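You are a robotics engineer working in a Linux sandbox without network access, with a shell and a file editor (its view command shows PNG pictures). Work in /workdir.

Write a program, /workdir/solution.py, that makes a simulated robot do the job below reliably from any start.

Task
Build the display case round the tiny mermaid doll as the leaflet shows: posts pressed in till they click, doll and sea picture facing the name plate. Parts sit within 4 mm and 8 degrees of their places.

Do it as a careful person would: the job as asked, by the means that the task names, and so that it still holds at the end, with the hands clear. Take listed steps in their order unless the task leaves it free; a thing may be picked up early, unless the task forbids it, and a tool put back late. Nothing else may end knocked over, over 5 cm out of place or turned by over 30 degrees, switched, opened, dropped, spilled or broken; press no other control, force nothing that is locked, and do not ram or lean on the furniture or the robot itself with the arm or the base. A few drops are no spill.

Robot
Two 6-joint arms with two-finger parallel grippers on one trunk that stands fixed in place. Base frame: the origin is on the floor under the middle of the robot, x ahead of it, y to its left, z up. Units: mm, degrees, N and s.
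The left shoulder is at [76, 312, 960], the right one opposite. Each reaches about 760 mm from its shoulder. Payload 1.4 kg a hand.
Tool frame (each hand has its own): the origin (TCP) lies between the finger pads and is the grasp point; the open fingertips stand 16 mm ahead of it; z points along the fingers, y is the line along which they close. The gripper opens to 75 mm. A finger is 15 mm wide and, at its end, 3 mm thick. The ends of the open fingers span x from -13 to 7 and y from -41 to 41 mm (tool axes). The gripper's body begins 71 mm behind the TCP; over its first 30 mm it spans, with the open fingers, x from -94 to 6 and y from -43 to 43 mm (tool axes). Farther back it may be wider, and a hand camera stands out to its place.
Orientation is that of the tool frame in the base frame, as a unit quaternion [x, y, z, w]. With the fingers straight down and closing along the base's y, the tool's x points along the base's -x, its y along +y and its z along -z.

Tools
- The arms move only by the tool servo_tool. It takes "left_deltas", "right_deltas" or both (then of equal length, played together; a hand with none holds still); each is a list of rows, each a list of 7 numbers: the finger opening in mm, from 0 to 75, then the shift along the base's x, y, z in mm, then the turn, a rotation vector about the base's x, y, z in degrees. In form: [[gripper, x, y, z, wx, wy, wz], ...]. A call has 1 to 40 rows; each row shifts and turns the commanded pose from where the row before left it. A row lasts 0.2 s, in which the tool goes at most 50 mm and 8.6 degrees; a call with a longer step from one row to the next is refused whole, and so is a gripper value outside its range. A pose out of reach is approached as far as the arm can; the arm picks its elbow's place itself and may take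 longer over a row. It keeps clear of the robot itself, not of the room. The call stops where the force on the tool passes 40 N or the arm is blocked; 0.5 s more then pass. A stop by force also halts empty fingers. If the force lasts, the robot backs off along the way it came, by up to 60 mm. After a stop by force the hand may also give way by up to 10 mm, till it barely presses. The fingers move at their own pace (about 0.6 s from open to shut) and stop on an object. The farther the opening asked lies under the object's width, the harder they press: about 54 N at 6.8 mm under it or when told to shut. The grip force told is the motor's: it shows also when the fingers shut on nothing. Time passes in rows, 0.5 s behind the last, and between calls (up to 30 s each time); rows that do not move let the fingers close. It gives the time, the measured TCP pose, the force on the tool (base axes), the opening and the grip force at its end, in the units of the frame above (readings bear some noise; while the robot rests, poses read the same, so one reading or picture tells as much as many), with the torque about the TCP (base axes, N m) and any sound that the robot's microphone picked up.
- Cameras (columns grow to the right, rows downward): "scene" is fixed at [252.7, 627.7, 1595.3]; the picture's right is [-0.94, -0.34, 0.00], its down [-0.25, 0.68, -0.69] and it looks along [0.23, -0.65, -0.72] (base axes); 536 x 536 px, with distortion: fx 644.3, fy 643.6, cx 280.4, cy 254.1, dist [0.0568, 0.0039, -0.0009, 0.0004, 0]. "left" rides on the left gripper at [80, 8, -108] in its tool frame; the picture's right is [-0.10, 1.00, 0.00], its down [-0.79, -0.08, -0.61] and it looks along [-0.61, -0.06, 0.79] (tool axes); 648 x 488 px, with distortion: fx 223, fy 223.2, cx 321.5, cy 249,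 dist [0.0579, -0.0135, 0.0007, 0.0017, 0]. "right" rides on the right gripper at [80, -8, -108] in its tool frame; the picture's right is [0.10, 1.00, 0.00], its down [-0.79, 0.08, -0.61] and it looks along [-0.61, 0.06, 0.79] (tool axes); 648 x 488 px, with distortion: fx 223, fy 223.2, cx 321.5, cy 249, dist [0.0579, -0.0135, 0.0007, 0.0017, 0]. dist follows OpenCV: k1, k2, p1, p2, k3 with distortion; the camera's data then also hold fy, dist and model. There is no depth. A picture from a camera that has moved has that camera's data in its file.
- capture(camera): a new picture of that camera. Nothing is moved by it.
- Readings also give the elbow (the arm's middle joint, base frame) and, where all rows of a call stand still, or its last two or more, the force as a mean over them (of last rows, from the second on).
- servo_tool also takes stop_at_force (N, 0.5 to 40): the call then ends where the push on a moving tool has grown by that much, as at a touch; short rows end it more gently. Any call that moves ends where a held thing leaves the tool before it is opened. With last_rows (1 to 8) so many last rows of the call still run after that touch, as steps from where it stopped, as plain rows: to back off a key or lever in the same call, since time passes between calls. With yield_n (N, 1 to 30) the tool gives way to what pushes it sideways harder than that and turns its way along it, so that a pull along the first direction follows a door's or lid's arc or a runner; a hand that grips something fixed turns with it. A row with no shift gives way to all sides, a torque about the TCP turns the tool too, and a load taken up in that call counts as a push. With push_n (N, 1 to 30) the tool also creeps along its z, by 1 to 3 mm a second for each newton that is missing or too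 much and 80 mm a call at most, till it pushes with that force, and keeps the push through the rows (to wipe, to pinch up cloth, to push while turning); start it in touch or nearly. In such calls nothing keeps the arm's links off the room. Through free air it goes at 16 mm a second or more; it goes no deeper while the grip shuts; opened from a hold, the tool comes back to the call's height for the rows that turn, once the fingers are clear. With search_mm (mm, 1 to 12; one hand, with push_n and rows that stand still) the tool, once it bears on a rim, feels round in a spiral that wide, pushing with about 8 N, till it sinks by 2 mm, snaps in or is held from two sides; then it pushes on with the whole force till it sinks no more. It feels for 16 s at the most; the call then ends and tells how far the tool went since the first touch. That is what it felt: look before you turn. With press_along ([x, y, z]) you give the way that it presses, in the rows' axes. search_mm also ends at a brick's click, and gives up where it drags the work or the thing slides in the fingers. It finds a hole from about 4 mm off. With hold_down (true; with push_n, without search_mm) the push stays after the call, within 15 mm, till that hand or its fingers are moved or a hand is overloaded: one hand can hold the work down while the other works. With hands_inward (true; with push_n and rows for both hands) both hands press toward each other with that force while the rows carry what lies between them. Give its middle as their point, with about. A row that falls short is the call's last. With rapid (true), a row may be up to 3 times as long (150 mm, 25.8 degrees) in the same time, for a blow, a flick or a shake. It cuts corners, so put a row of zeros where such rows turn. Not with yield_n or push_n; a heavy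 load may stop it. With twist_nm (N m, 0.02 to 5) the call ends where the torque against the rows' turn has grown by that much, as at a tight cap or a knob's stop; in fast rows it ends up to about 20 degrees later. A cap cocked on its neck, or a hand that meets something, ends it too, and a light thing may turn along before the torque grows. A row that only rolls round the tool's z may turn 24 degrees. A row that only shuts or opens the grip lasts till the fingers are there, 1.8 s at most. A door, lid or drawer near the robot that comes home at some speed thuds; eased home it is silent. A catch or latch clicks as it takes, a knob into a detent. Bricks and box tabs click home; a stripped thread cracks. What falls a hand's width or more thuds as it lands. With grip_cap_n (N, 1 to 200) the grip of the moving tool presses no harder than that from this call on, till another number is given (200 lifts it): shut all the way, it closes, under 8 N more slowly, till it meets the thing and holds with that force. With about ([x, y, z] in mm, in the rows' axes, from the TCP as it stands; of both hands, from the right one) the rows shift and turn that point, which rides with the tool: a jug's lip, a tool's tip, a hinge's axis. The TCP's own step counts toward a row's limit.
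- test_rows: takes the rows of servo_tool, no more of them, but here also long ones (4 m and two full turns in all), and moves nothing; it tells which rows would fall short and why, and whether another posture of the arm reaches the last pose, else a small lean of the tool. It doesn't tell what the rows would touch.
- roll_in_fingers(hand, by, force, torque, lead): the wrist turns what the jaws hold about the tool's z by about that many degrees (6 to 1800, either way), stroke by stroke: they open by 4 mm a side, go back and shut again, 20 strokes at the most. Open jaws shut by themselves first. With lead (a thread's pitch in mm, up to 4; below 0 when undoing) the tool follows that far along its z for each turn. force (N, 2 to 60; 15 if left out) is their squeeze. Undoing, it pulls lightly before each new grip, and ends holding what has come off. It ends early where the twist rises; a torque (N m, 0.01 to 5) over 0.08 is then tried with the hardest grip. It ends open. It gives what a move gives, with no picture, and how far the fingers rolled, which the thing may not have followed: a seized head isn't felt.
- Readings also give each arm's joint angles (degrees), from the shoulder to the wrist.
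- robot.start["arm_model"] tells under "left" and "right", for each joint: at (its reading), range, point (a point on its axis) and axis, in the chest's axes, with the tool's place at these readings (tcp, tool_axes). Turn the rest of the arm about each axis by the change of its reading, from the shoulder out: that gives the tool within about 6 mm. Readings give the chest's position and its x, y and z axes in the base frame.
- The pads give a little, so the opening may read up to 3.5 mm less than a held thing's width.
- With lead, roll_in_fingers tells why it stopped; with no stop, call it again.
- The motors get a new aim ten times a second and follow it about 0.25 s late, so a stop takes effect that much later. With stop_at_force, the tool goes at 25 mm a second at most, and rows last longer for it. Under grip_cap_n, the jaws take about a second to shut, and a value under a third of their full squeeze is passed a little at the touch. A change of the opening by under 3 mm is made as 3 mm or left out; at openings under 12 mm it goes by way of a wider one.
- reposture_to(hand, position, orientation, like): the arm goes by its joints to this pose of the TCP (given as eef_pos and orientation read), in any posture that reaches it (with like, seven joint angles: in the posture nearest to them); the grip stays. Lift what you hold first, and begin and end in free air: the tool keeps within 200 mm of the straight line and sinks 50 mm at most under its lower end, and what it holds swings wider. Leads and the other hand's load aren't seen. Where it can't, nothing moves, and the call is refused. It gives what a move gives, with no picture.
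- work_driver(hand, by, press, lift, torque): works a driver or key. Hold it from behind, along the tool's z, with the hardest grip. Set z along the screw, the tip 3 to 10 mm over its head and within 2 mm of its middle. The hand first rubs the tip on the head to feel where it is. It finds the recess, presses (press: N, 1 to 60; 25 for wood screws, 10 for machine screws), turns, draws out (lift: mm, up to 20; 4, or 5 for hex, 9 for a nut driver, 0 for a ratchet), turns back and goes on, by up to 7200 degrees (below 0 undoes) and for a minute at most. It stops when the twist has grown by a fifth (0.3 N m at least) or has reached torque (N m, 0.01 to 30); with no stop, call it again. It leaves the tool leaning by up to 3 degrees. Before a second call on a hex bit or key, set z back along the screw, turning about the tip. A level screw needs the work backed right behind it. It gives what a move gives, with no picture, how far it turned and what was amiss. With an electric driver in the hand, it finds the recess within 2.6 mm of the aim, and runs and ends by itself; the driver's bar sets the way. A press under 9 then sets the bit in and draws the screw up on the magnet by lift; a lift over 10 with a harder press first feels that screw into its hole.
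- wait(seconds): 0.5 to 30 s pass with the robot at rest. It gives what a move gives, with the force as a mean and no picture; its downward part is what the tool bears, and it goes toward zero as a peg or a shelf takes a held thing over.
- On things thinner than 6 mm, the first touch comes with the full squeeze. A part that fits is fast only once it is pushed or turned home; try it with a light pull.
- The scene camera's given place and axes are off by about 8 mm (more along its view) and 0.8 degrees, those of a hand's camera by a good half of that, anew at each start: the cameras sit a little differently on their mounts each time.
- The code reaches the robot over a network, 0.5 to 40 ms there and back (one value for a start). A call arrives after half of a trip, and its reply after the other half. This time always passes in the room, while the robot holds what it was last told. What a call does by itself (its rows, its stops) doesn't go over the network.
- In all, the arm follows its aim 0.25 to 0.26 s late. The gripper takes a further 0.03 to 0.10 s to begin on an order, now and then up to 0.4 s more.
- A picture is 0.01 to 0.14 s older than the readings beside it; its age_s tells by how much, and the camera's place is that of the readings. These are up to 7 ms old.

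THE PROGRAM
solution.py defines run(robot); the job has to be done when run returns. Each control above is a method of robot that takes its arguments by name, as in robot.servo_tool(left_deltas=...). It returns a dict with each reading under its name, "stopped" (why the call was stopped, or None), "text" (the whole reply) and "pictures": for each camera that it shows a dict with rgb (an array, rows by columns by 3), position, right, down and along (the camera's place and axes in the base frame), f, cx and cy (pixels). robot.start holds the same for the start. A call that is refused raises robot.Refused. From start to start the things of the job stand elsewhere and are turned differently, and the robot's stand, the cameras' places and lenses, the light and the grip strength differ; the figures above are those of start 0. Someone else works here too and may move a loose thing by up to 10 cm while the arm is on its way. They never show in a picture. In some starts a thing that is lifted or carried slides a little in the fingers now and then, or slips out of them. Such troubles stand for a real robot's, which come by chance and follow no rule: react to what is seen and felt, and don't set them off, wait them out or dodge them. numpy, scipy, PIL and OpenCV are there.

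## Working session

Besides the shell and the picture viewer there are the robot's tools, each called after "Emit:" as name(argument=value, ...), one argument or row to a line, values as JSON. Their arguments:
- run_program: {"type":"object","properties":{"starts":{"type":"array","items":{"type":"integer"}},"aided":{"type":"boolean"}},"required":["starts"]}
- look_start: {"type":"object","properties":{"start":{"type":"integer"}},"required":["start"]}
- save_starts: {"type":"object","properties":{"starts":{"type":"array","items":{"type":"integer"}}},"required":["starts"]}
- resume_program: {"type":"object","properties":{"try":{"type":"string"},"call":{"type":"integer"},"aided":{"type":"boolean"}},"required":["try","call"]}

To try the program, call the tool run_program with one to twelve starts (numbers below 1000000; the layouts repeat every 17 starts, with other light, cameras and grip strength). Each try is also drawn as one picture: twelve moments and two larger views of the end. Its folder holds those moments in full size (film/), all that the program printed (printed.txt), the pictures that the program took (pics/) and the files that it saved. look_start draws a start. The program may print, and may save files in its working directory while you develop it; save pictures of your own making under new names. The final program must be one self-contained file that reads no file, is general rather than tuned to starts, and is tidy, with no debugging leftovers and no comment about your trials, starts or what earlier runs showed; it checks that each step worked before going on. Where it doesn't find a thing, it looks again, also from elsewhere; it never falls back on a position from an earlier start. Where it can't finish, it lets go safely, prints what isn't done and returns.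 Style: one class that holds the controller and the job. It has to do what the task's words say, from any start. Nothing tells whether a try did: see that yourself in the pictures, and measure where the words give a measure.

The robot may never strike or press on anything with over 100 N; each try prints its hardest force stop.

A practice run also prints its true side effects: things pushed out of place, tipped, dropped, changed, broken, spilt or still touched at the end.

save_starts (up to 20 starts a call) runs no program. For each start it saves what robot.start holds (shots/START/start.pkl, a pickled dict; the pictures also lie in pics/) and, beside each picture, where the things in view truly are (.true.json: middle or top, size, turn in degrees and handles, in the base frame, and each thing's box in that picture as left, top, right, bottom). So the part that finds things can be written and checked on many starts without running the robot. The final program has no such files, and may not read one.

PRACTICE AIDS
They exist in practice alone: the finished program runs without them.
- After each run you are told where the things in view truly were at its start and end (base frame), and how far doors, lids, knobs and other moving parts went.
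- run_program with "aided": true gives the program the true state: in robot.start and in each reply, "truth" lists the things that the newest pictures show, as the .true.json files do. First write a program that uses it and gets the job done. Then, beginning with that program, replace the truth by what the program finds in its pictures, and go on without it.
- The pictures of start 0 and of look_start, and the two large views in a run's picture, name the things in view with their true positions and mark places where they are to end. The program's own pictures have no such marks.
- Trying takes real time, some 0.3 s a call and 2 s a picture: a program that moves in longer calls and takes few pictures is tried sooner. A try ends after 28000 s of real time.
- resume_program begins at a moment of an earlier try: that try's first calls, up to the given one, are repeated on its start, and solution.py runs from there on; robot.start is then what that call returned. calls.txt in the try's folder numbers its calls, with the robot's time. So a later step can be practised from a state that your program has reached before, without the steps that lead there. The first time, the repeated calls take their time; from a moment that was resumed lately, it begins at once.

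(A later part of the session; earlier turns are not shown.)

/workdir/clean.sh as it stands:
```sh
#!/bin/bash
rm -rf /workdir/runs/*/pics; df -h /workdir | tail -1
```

Emit:
run_program(
  starts=[61,46,47,48,49,50],
  aided=true,
)

```text
start 61: the program ran to its end; ended at 692 s after 646 calls; force stops 0; side effects: none; picture: runs/031_start61/film.png
truly, at the start (base frame, mm): case plinth middle [434.0, 11.0, 741.0], turned -99.0 degrees; sea backdrop middle [568.0, 171.0, 791.0], turned -96.0 degrees; clear pane middle [524.0, 176.0, 791.0], turned -96.0 degrees; clear pane middle [479.0, 181.0, 791.0], turned -96.0 degrees; clear pane middle [434.0, 186.0, 791.0], turned -96.0 degrees; tiny mermaid doll middle [353.0, -137.0, 778.0], turned -57.0 degrees; case lid middle [618.0, -99.0, 749.0], turned -98.0 degrees; grooved post middle [438.0, -103.0, 800.0], turned -99.0 degrees; grooved post middle [493.0, -112.0, 800.0], turned -99.0 degrees; grooved post middle [431.0, -147.0, 800.0], turned -99.0 degrees; grooved post middle [486.0, -156.0, 800.0], turned -99.0 degrees; photo printer middle [579.0, 487.0, 783.0], turned -9.0 degrees; closed laptop middle [550.0, 393.0, 738.0], turned -9.0 degrees; slotted block middle [501.0, 178.0, 740.0], turned -96.0 degrees
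truly, at the end (base frame, mm): case plinth middle [434.0, 11.0, 741.0], turned -99.0 degrees; sea backdrop middle [484.0, 3.0, 808.0], turned -99.0 degrees; clear pane middle [441.0, 60.0, 808.0], turned -9.0 degrees; tiny mermaid doll middle [434.0, 11.0, 794.0], turned -100.0 degrees; case lid middle [433.0, 10.0, 880.0], turned -99.0 degrees; grooved post middle [491.0, 52.0, 804.0], turned -9.0 degrees; grooved post middle [377.0, -31.0, 804.0], turned -10.0 degrees; grooved post middle [392.0, 68.0, 804.0], turned -99.0 degrees; photo printer middle [579.0, 487.0, 783.0], turned -9.0 degrees; closed laptop middle [550.0, 393.0, 738.0], turned -9.0 degrees
The display case is built.
VERDICT PASS

start 46: the program ran to its end; ended at 750 s after 692 calls; force stops 0; side effects: none; picture: runs/031_start46/film.png
truly, at the start (base frame, mm): case plinth middle [434.0, 11.0, 741.0], turned -99.0 degrees; sea backdrop middle [590.0, 153.0, 791.0], turned -106.0 degrees; clear pane middle [547.0, 165.0, 791.0], turned -106.0 degrees; clear pane middle [504.0, 178.0, 791.0], turned -106.0 degrees; clear pane middle [460.0, 190.0, 791.0], turned -106.0 degrees; tiny mermaid doll middle [363.0, -114.0, 778.0], turned -69.0 degrees; case lid middle [608.0, -107.0, 749.0], turned -101.0 degrees; grooved post middle [438.0, -103.0, 800.0], turned -99.0 degrees; grooved post middle [493.0, -112.0, 800.0], turned -99.0 degrees; grooved post middle [431.0, -147.0, 800.0], turned -99.0 degrees; grooved post middle [486.0, -156.0, 800.0], turned -99.0 degrees; post block middle [462.0, -129.0, 739.0], turned -99.0 degrees; photo printer middle [579.0, 487.0, 783.0], turned -9.0 degrees; closed laptop middle [550.0, 393.0, 738.0], turned -9.0 degrees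; slotted block middle [525.0, 171.0, 740.0], turned -106.0 degrees
truly, at the end (base frame, mm): case plinth middle [434.0, 11.0, 741.0], turned -99.0 degrees; sea backdrop middle [483.0, 3.0, 808.0], turned -99.0 degrees; clear pane middle [441.0, 60.0, 808.0], turned -9.0 degrees; tiny mermaid doll middle [434.0, 11.0, 794.0], turned -100.0 degrees; case lid middle [434.0, 11.0, 880.0], turned -99.0 degrees; grooved post middle [491.0, 52.0, 804.0], turned -9.0 degrees; grooved post middle [392.0, 68.0, 804.0], turned -99.0 degrees; photo printer middle [579.0, 487.0, 783.0], turned -9.0 degrees; closed laptop middle [550.0, 393.0, 738.0], turned -9.0 degrees
The display case is built.
VERDICT PASS

start 47: the program ran to its end; ended at 834 s after 797 calls; force stops 0; side effects: none; picture: runs/031_start47/film.png
truly, at the start (base frame, mm): case plinth middle [434.0, -60.0, 741.0], turned -99.0 degrees; sea backdrop middle [543.0, 97.0, 791.0], turned -97.0 degrees; clear pane middle [498.0, 102.0, 791.0], turned -97.0 degrees; clear pane middle [454.0, 108.0, 791.0], turned -97.0 degrees; clear pane middle [409.0, 114.0, 791.0], turned -97.0 degrees; tiny mermaid doll middle [355.0, -170.0, 778.0], turned -45.0 degrees; case lid middle [612.0, -183.0, 749.0], turned -99.0 degrees; grooved post middle [433.0, -171.0, 800.0], turned -102.0 degrees; grooved post middle [488.0, -183.0, 800.0], turned -102.0 degrees; grooved post middle [424.0, -214.0, 800.0], turned -102.0 degrees; grooved post middle [479.0, -226.0, 800.0], turned -102.0 degrees; post block middle [456.0, -199.0, 739.0], turned -102.0 degrees; photo printer middle [579.0, 416.0, 783.0], turned -9.0 degrees; closed laptop middle [550.0, 322.0, 738.0], turned -9.0 degrees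; slotted block middle [476.0, 105.0, 740.0], turned -97.0 degrees
truly, at the end (base frame, mm): case plinth middle [434.0, -60.0, 741.0], turned -99.0 degrees; sea backdrop middle [484.0, -68.0, 808.0], turned -99.0 degrees; clear pane middle [442.0, -11.0, 808.0], turned -9.0 degrees; clear pane middle [385.0, -52.0, 808.0], turned -99.0 degrees; tiny mermaid doll middle [435.0, -59.0, 794.0], turned -99.0 degrees; case lid middle [434.0, -60.0, 880.0], turned -99.0 degrees; grooved post middle [392.0, -3.0, 804.0], turned -99.0 degrees; grooved post middle [491.0, -18.0, 804.0], turned 171.0 degrees; grooved post middle [377.0, -102.0, 804.0], turned -99.0 degrees; photo printer middle [579.0, 416.0, 783.0], turned -9.0 degrees; closed laptop middle [550.0, 322.0, 738.0], turned -9.0 degrees
The display case is built.
VERDICT PASS

start 48: the program ran to its end; ended at 704 s after 631 calls; force stops 0; side effects: none; picture: runs/031_start48/film.png
truly, at the start (base frame, mm): case plinth middle [434.0, 81.0, 741.0], turned -99.0 degrees; sea backdrop middle [545.0, 244.0, 791.0], turned -97.0 degrees; clear pane middle [500.0, 250.0, 791.0], turned -97.0 degrees; clear pane middle [456.0, 256.0, 791.0], turned -97.0 degrees; clear pane middle [411.0, 262.0, 791.0], turned -97.0 degrees; tiny mermaid doll middle [363.0, -43.0, 778.0], turned -69.0 degrees; case lid middle [612.0, -42.0, 749.0], turned -99.0 degrees; grooved post middle [441.0, -35.0, 800.0], turned -90.0 degrees; grooved post middle [497.0, -35.0, 800.0], turned -90.0 degrees; grooved post middle [441.0, -79.0, 800.0], turned -90.0 degrees; grooved post middle [497.0, -79.0, 800.0], turned -90.0 degrees; slotted block middle [478.0, 253.0, 740.0], turned -97.0 degrees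; closed laptop middle [550.0, 464.0, 738.0], turned -9.0 degrees; post block middle [469.0, -57.0, 739.0], turned -90.0 degrees; photo printer middle [579.0, 557.0, 783.0], turned -9.0 degrees
truly, at the end (base frame, mm): case plinth middle [434.0, 82.0, 741.0], turned -99.0 degrees; sea backdrop middle [483.0, 75.0, 808.0], turned -99.0 degrees; clear pane middle [427.0, 33.0, 808.0], turned -9.0 degrees; clear pane middle [384.0, 90.0, 808.0], turned -99.0 degrees; tiny mermaid doll middle [435.0, 82.0, 794.0], turned -99.0 degrees; case lid middle [434.0, 82.0, 880.0], turned -99.0 degrees; grooved post middle [377.0, 40.0, 804.0], turned -9.0 degrees; grooved post middle [476.0, 25.0, 804.0], turned -8.0 degrees; grooved post middle [392.0, 139.0, 804.0], turned -99.0 degrees; photo printer middle [579.0, 557.0, 783.0], turned -9.0 degrees; closed laptop middle [550.0, 464.0, 738.0], turned -9.0 degrees
The display case is built.
VERDICT PASS

start 49: the program ran to its end; ended at 755 s after 717 calls; force stops 0; side effects: none; picture: runs/031_start49/film.png
truly, at the start (base frame, mm): case plinth middle [436.0, 80.0, 741.0], turned -101.0 degrees; sea backdrop middle [566.0, 238.0, 791.0], turned -94.0 degrees; clear pane middle [521.0, 242.0, 791.0], turned -94.0 degrees; clear pane middle [476.0, 245.0, 791.0], turned -94.0 degrees; clear pane middle [431.0, 248.0, 791.0], turned -94.0 degrees; tiny mermaid doll middle [346.0, -78.0, 778.0], turned 128.0 degrees; case lid middle [612.0, -42.0, 749.0], turned -99.0 degrees; grooved post middle [436.0, -33.0, 800.0], turned -97.0 degrees; grooved post middle [492.0, -40.0, 800.0], turned -97.0 degrees; grooved post middle [430.0, -76.0, 800.0], turned -97.0 degrees; grooved post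 middle [486.0, -83.0, 800.0], turned -97.0 degrees; photo printer middle [579.0, 557.0, 783.0], turned -9.0 degrees; closed laptop middle [550.0, 464.0, 738.0], turned -9.0 degrees; slotted block middle [498.0, 243.0, 740.0], turned -94.0 degrees
truly, at the end (base frame, mm): case plinth middle [436.0, 80.0, 741.0], turned -101.0 degrees; sea backdrop middle [486.0, 71.0, 808.0], turned -101.0 degrees; clear pane middle [445.0, 128.0, 808.0], turned -11.0 degrees; tiny mermaid doll middle [436.0, 80.0, 794.0], turned -101.0 degrees; case lid middle [436.0, 80.0, 880.0], turned -101.0 degrees; grooved post middle [495.0, 119.0, 804.0], turned -10.0 degrees; grooved post middle [397.0, 138.0, 804.0], turned -101.0 degrees; photo printer middle [579.0, 557.0, 783.0], turned -9.0 degrees; closed laptop middle [550.0, 464.0, 738.0], turned -9.0 degrees
The display case is built.
VERDICT PASS

start 50: the program ran to its end; ended at 656 s after 615 calls; force stops 0; side effects: none; picture: runs/031_start50/film.png
truly, at the start (base frame, mm): case plinth middle [399.0, 264.0, 741.0], turned -54.0 degrees; sea backdrop middle [403.0, 484.0, 791.0], turned -44.0 degrees; clear pane middle [372.0, 451.0, 791.0], turned -44.0 degrees; clear pane middle [341.0, 419.0, 791.0], turned -44.0 degrees; clear pane middle [310.0, 386.0, 791.0], turned -44.0 degrees; tiny mermaid doll middle [432.0, 126.0, 778.0], turned -21.0 degrees; case lid middle [612.0, 303.0, 749.0], turned -54.0 degrees; grooved post middle [483.0, 187.0, 800.0], turned -54.0 degrees; grooved post middle [528.0, 220.0, 800.0], turned -54.0 degrees; grooved post middle [509.0, 151.0, 800.0], turned -54.0 degrees; grooved post middle [554.0, 184.0, 800.0], turned -54.0 degrees; slotted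 block middle [357.0, 435.0, 740.0], turned -44.0 degrees; closed laptop middle [211.0, 616.0, 738.0], turned 36.0 degrees; post block middle [518.0, 185.0, 739.0], turned -54.0 degrees; photo printer middle [165.0, 704.0, 783.0], turned 36.0 degrees
truly, at the end (base frame, mm): case plinth middle [399.0, 265.0, 741.0], turned -54.0 degrees; sea backdrop middle [440.0, 294.0, 808.0], turned -54.0 degrees; clear pane middle [429.0, 224.0, 808.0], turned 36.0 degrees; clear pane middle [370.0, 304.0, 808.0], turned 36.0 degrees; clear pane middle [358.0, 235.0, 808.0], turned -54.0 degrees; tiny mermaid doll middle [399.0, 264.0, 794.0], turned -54.0 degrees; case lid middle [400.0, 264.0, 880.0], turned -54.0 degrees; grooved post middle [469.0, 253.0, 804.0], turned 36.0 degrees; grooved post middle [388.0, 195.0, 804.0], turned -54.0 degrees; grooved post middle [410.0, 335.0, 804.0], turned 36.0 degrees; grooved post middle [329.0, 276.0, 804.0], turned -55.0 degrees; slotted block middle [357.0, 435.0, 740.0], turned -44.0 degrees; closed laptop middle [211.0, 616.0, 738.0], turned 36.0 degrees; photo printer middle [165.0, 704.0, 783.0], turned 36.0 degrees
The display case is built.
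VERDICT PASS
```

```bash
cd /workdir; ./clean.sh; python3 sm.py 031 | grep -v ': [LP]*S[LV]*$' | cut -c1-400
```

```text
/dev/vda        252G   11G   71G  14% /
## runs/031_start46
??????????c??c??c??c?
right back post 154.1: PLssSV
sea backdrop 255.4: ------LLPLLLLRPSV
left front post 377.6: LPLLsLSLV
right pane 556.0: PoLoSV
front pane 611.2: LPLLLRPSV
lid 693.9: P?SV
   END 749.5 10
   
   VERDICT PASS
   
## runs/031_start47
???????????c??c??c??c?
left back post 98.2: LPLsSV
sea backdrop 231.1: -LPLLRLPLLLSV
left front post 356.0: LPLLLLLsLSLV
right front post 437.6: LLPLLsLLLLLSLV
left pane 496.7: PssLLSLV
right pane 614.6: ?PLLSV
front pane 683.3: PLRLPLLLLSV
lid 766.7: 
   TRUE MOVE case lid [612.0, -183.0, 749.0] -99.0 -> [586.0, -147.0, 749.0] -98.0 0
   oo?pLP?SV
   END 834.2 10
   
   VERDICT PASS
   
## runs/031_start48
??? [left hand out of reach, approached as far as the arm can: row 18] ?????c??c??cL??c?
right back post 150.3: LPLLLsLLLSLLV
sea backdrop 219.6: -oLooLooPoLooLooLooooLoRoLoooPooooLSV
right front post 417.3: LPsLSLV
front pane 571.9: LPRPSV
lid 648.8: LPLL?SV
   END 703.5 10
   
   VERDICT PASS
   
## runs/031_start49
???????c??c??c??c?
left back post 84.1: PsLLsLLsSLV
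sea backdrop 268.5: -PLLRPLLSV
front pane 632.0: LPLRPLLSV
   END 755.4 10
   
   VERDICT PASS
   
## runs/031_start50
???????cL??c??c??c?
left back post 78.7: PLLsLLSV
right back post 158.5: LLLPLLsSV
sea backdrop 228.7: LLLPLLLoooLosoooooooooooooooooSV
lid 603.5: PL?SV
   END 656.4 10
   
   VERDICT PASS
   
## runs/031_start61
??????c??c??c??c?
sea backdrop 192.4: LLPLLLLLRLLLPLLSLV
left front post 321.8: LLLPsSLV
front pane 559.0: PRLLPLSV
lid 640.2: P?SV
   END 692.2 10
   
   VERDICT PASS
   
```

```bash
cd /workdir && for s in 48 50; do awk '/===== sea backdrop/,/===== doll/' runs/031_start$s/log.txt | grep -v '^route\|^viewpoint\|^   #\|^choose' | sed 's/post[0-9]:[0-9]* //g; s/ \(doll\|lid\|block\):[0-9]*//g; s/\[ */[/g; s/  */ /g' | cut -c1-200 | head -42; done
```

```text
===== sea backdrop 219.6
 track l53 plinth:83 rack:86 pane0:77 pane1:60 pane2:71 backdrop:88 LOOSE:doll[1 -3 0 0 0 3] LOOSE:pane 2[0 0 0 -2 0 0] OFF doll[-1. -2. 1.]y6t0
 track r54 plinth:98 rack:86 pane0:93 pane1:61 pane2:37 backdrop:89 OFF doll[-1. -2. 1.]y6t0
find_moved(rack,(pic53,pic54)) -> True cpu0 
 track l55 plinth:63 rack:75 pane0:73 pane1:64 pane2:33 backdrop:89 LOOSE:pane 0[0 0 0 -2 0 0] OFF doll[-1. -2. 1.]y6t0
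 track l56 plinth:66 rack:71 pane0:80 pane1:74 pane2:36 backdrop:80 OFF doll[-1. -2. 1.]y6t0
 track r57 plinth:97 rack:86 pane0:76 pane1:59 pane2:26 backdrop:95 OFF doll[-1. -2. 0.]y6t0
pick() -> True cpu2 astray [-5.5 60.1 0.1 -0.9 0. -4.3]
 track l58 plinth:56 rack:73 pane0:57 pane1:63 pane2:45 backdrop:76 LOOSE:pane 0[0 0 0 2 0 0] OFF doll[-1. -2. 0.]y6t0
 track r59 plinth:100 rack:87 pane0:100 pane1:78 pane2:47 backdrop:91 OFF doll[-1. -2. 0.]y6t0
 track l60 plinth:74 rack:75 pane0:73 pane1:37 pane2:49 backdrop:65 LOOSE:pane 0[0 0 0 -1 0 0] OFF doll[-1. -2. 0.]y6t0
 track r61 plinth:89 rack:90 pane0:74 pane1:90 pane2:90 backdrop:87 OFF doll[-1. -2. 0.]y6t0
 track l62 plinth:67 rack:66 pane0:87 pane1:22 pane2:39 backdrop:76 LOOSE:pane 0[0 0 0 -1 0 0] OFF doll[-1. -2. 0.]y6t0
 track r63 plinth:99 rack:92 pane0:52 pane1:85 pane2:70 backdrop:90 OFF doll[-1. -2. 0.]y6t0
 track l64 plinth:64 rack:61 pane0:80 pane1:39 pane2:39 backdrop:70 OFF doll[-1. -2. 1.]y6t0
 track r65 plinth:89 rack:91 pane0:57 pane1:93 pane2:72 backdrop:91 OFF doll[-1. -2. 0.]y6t0
 track l66 plinth:77 rack:72 pane0:39 pane1:59 pane2:55 backdrop:91 LOOSE:pane 1[0 0 0 0 0 0] OFF doll[-0. -2. 1.]y6t0
 track r67 plinth:98 rack:95 pane0:78 pane1:94 pane2:79 backdrop:90 OFF doll[-0. -2. 1.]y6t0
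slide_rack([430.2 252.3 730. ]y-94) -> True cpu5 
arrange_rack((backdrop),[0. 50. 22.]y0) -> True cpu6 
 track l68 plinth:83 rack:76 pane0:14 pane1:42 pane2:54 backdrop:84 
 track r69 plinth:96 rack:81 pane2:59 backdrop:56 LOOSE:pane 2[0 0 0 -1 0 0] OFF doll[-0. -1. 1.]y5t0
find_moved(rack,(pic68,pic69)) -> True cpu0 
 track l70 plinth:82 rack:86 pane0:14 pane1:43 pane2:42 backdrop:98 OFF doll[-1. -1. 1.]y6t0
 track l71 plinth:81 rack:84 pane0:12 pane1:42 pane2:45 backdrop:93 OFF doll[-1. -1. 1.]y5t0
 track r72 plinth:99 rack:82 pane2:60 backdrop:59 OFF doll[-1. -1. 1.]y5t0
pick() -> True cpu1 astray [-175.9 -19.6 -17.3 -0.5 -0. 5.2]
 track l73 plinth:87 rack:82 pane0:27 pane1:42 pane2:30 backdrop:86 OFF doll[-1. -1. 1.]y6t0
 track r74 plinth:97 rack:96 pane2:75 backdrop:69 OFF doll[-1. -1. 1.]y6t0
lift() -> True cpu0 astray [-176.4 -17.8 21. 0.3 0.2 5.3]
 track l75 plinth:98 backdrop:92 OFF doll[-1. -1. 1.]y5t0
 track r76 plinth:92 rack:94 pane2:85 backdrop:86 OFF doll[-1. -1. 1.]y5t0
find_moved(plinth,(pic75,pic76)) -> True cpu0 
 track l77 plinth:92 backdrop:84 LOOSE:doll[-1 1 0 0 0 -7] 
 track r78 plinth:93 rack:94 pane2:71 backdrop:84 
 track l79 plinth:91 backdrop:90 
 track r80 plinth:92 rack:91 pane2:73 backdrop:86 
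align() -> True cpu1 astray [-0.1 -0.1 113.8 -0.3 0. -0.3]
 track l81 plinth:96 backdrop:90 
 track r82 plinth:95 rack:94 pane2:83 backdrop:89 
 track l83 plinth:87 backdrop:100 
 track r84 plinth:92 rack:94 pane2:85 backdrop:90 
===== sea backdrop 228.7
arrange_rack((backdrop),[0. 50. 22.]y0) -> True cpu0 
 track l56 plinth:80 rack:78 pane0:44 pane1:47 pane2:65 backdrop:88 LOOSE:pane 2[0 0 0 1 0 0] 
 track r57 plinth:87 rack:94 pane0:95 pane1:74 pane2:42 LOOSE:pane 1[0 0 0 -1 0 0] 
find_moved(rack,(pic56,pic57)) -> True cpu0 
 track l58 plinth:72 rack:79 pane0:30 pane1:38 pane2:64 backdrop:73 LOOSE:doll[-1 -1 0 0 0 -3] 
 track l59 plinth:74 rack:83 pane0:34 pane1:33 pane2:66 backdrop:84 
 track r60 plinth:83 rack:97 pane0:96 pane1:76 pane2:36 
pick() -> True cpu2 astray [-175.6 83.1 -17.2 -0.5 -0.1 9.7]
 track l61 plinth:85 rack:85 pane0:63 pane1:60 pane2:54 backdrop:94 LOOSE:pane 1[0 0 0 1 0 0] 
 track r62 plinth:89 rack:91 pane0:93 pane1:76 pane2:83 LOOSE:pane 1[0 0 0 -1 0 0] 
lift() -> True cpu0 astray [-173.6 82.5 136.3 -0.8 -0.8 9.8]
 track l63 plinth:97 backdrop:87 
 track r64 plinth:94 rack:91 pane0:94 pane1:74 pane2:91 backdrop:100 
find_moved(plinth,(pic63,pic64)) -> True cpu0 
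 track l65 plinth:93 backdrop:85 
 track r66 plinth:90 rack:93 pane0:95 pane1:76 pane2:95 backdrop:90 LOOSE:backdrop[1 0 2 0 1 0] 
 track l67 plinth:92 backdrop:89 OFF backdrop[2. -3. 3.]y-0t1
 track r68 plinth:91 rack:91 pane0:92 pane1:70 pane2:95 backdrop:87 OFF backdrop[2. -3. 3.]y-0t1
align() -> True cpu1 astray [1.3 0.6 114.2 -0.1 -0.2 -0.2]
 track l69 plinth:97 backdrop:96 LOOSE:all OFF backdrop[1. -3. 6.]y0t1
 track r70 plinth:86 rack:89 pane0:90 pane1:68 pane2:91 backdrop:72 OFF backdrop[1. -3. 10.]y0t1
sink() -> False cpu0 astray [2.6 0.2 113.6 0.5 -0.9 0.2]
 track l71 plinth:83 backdrop:82 OFF backdrop[1. -3. 4.]y0t0
 track r72 plinth:86 rack:91 pane0:93 pane1:72 pane2:97 backdrop:88 OFF backdrop[2. -3. 3.]y0t0
find_moved(plinth,(pic71,pic72)) -> True cpu0 
 track l73 plinth:97 backdrop:88 OFF backdrop[2. -3. 3.]y-0t1
 track r74 plinth:87 rack:89 pane0:94 pane1:73 pane2:96 backdrop:91 OFF backdrop[2. -3. 4.]y-0t1
 track l75 plinth:95 backdrop:89 OFF backdrop[1. -3. 3.]y-0t1
 track r76 plinth:87 rack:89 pane0:91 pane1:70 pane2:95 backdrop:85 OFF backdrop[1. -3. 3.]y-0t1
align() -> True cpu1 astray [1.5 0.2 108.8 -0.3 -0.3 -0.4]
 track l77 plinth:88 backdrop:95 OFF backdrop[2. -4. 3.]y-1t0
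 track r78 plinth:90 rack:93 pane0:92 pane1:73 pane2:95 backdrop:94 OFF backdrop[2. -4. 3.]y-1t0
 track l79 plinth:86 backdrop:93 OFF backdrop[3. -4. 3.]y-1t1
 track r80 plinth:89 rack:93 pane0:92 pane1:72 pane2:93 backdrop:86 OFF backdrop[2. -4. 3.]y-0t1
 track l81 plinth:83 backdrop:100 OFF backdrop[3. -4. 3.]y-0t0
 track r82 plinth:91 rack:93 pane0:94 pane1:72 pane2:89 backdrop:83 OFF backdrop[2. -4. 3.]y-0t0
 track l83 plinth:90 OFF backdrop[2. -3. 2.]y-1t0
 track r84 plinth:88 rack:91 pane0:89 pane1:73 backdrop:80 OFF backdrop[2. -3. 2.]y-0t0
 track l85 plinth:94 pane0:43 
 track r86 plinth:89 rack:90 pane0:95 pane1:66 backdrop:100 
 track l87 plinth:92 pane0:38 OFF backdrop[2. -3. 2.]y-0t0
```

```bash
cd /workdir && ls && cat mk2.sh && wc -l src/*.py
```

```text
__pycache__
ba.py
cal017.pkl
cal27.pkl
cal30.pkl
cams.pkl
clean.sh
dev.py
dfit.py
dl.py
e.py
ed.py
fing.py
geom.pkl
k0.py
kin.py
lg.sh
lib.py
mk.sh
mk2.sh
o1.txt
o2.txt
ov.py
p1.py
p17.sh
p2.py
p3.py
pics
rp.py
runs
shots
sm.py
solution.py
src
src_v1
src_v2
src_v3
src_v4
src_v5
start0
t1.py
t10.py
t11.py
t12.py
t13.py
t14.py
t15.py
t16.py
t17.py
t18.py
t19.py
t2.py
t20.py
t21.py
t22.py
t23.py
t24.py
t25.py
t26.py
t27.py
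t28.py
t29.py
t3.py
t30.py
t31.py
t32.py
t33.py
t34.py
t35.py
t36.py
t37.py
t38.py
t39.py
t4.py
t40.py
t41.py
t42.py
t43.py
t44.py
t45.py
t5.py
t6.py
t7.py
t8.py
t9.py
v
vis.py
vw.py
#!/bin/bash
cd /workdir; cat $(ls src/[a-y]_*.py) "$@" > solution.py; python3 -m py_compile solution.py
   687 src/a_head.py
   279 src/b_track.py
   120 src/c_move.py
   165 src/d_plan.py
   107 src/dev_base.py
    34 src/dev_e1.py
     6 src/dev_e2.py
    13 src/dev_e3.py
    27 src/dev_e4.py
    14 src/dev_e5.py
    30 src/dev_t.py
   239 src/e_find.py
   327 src/f_job.py
  2048 total
```

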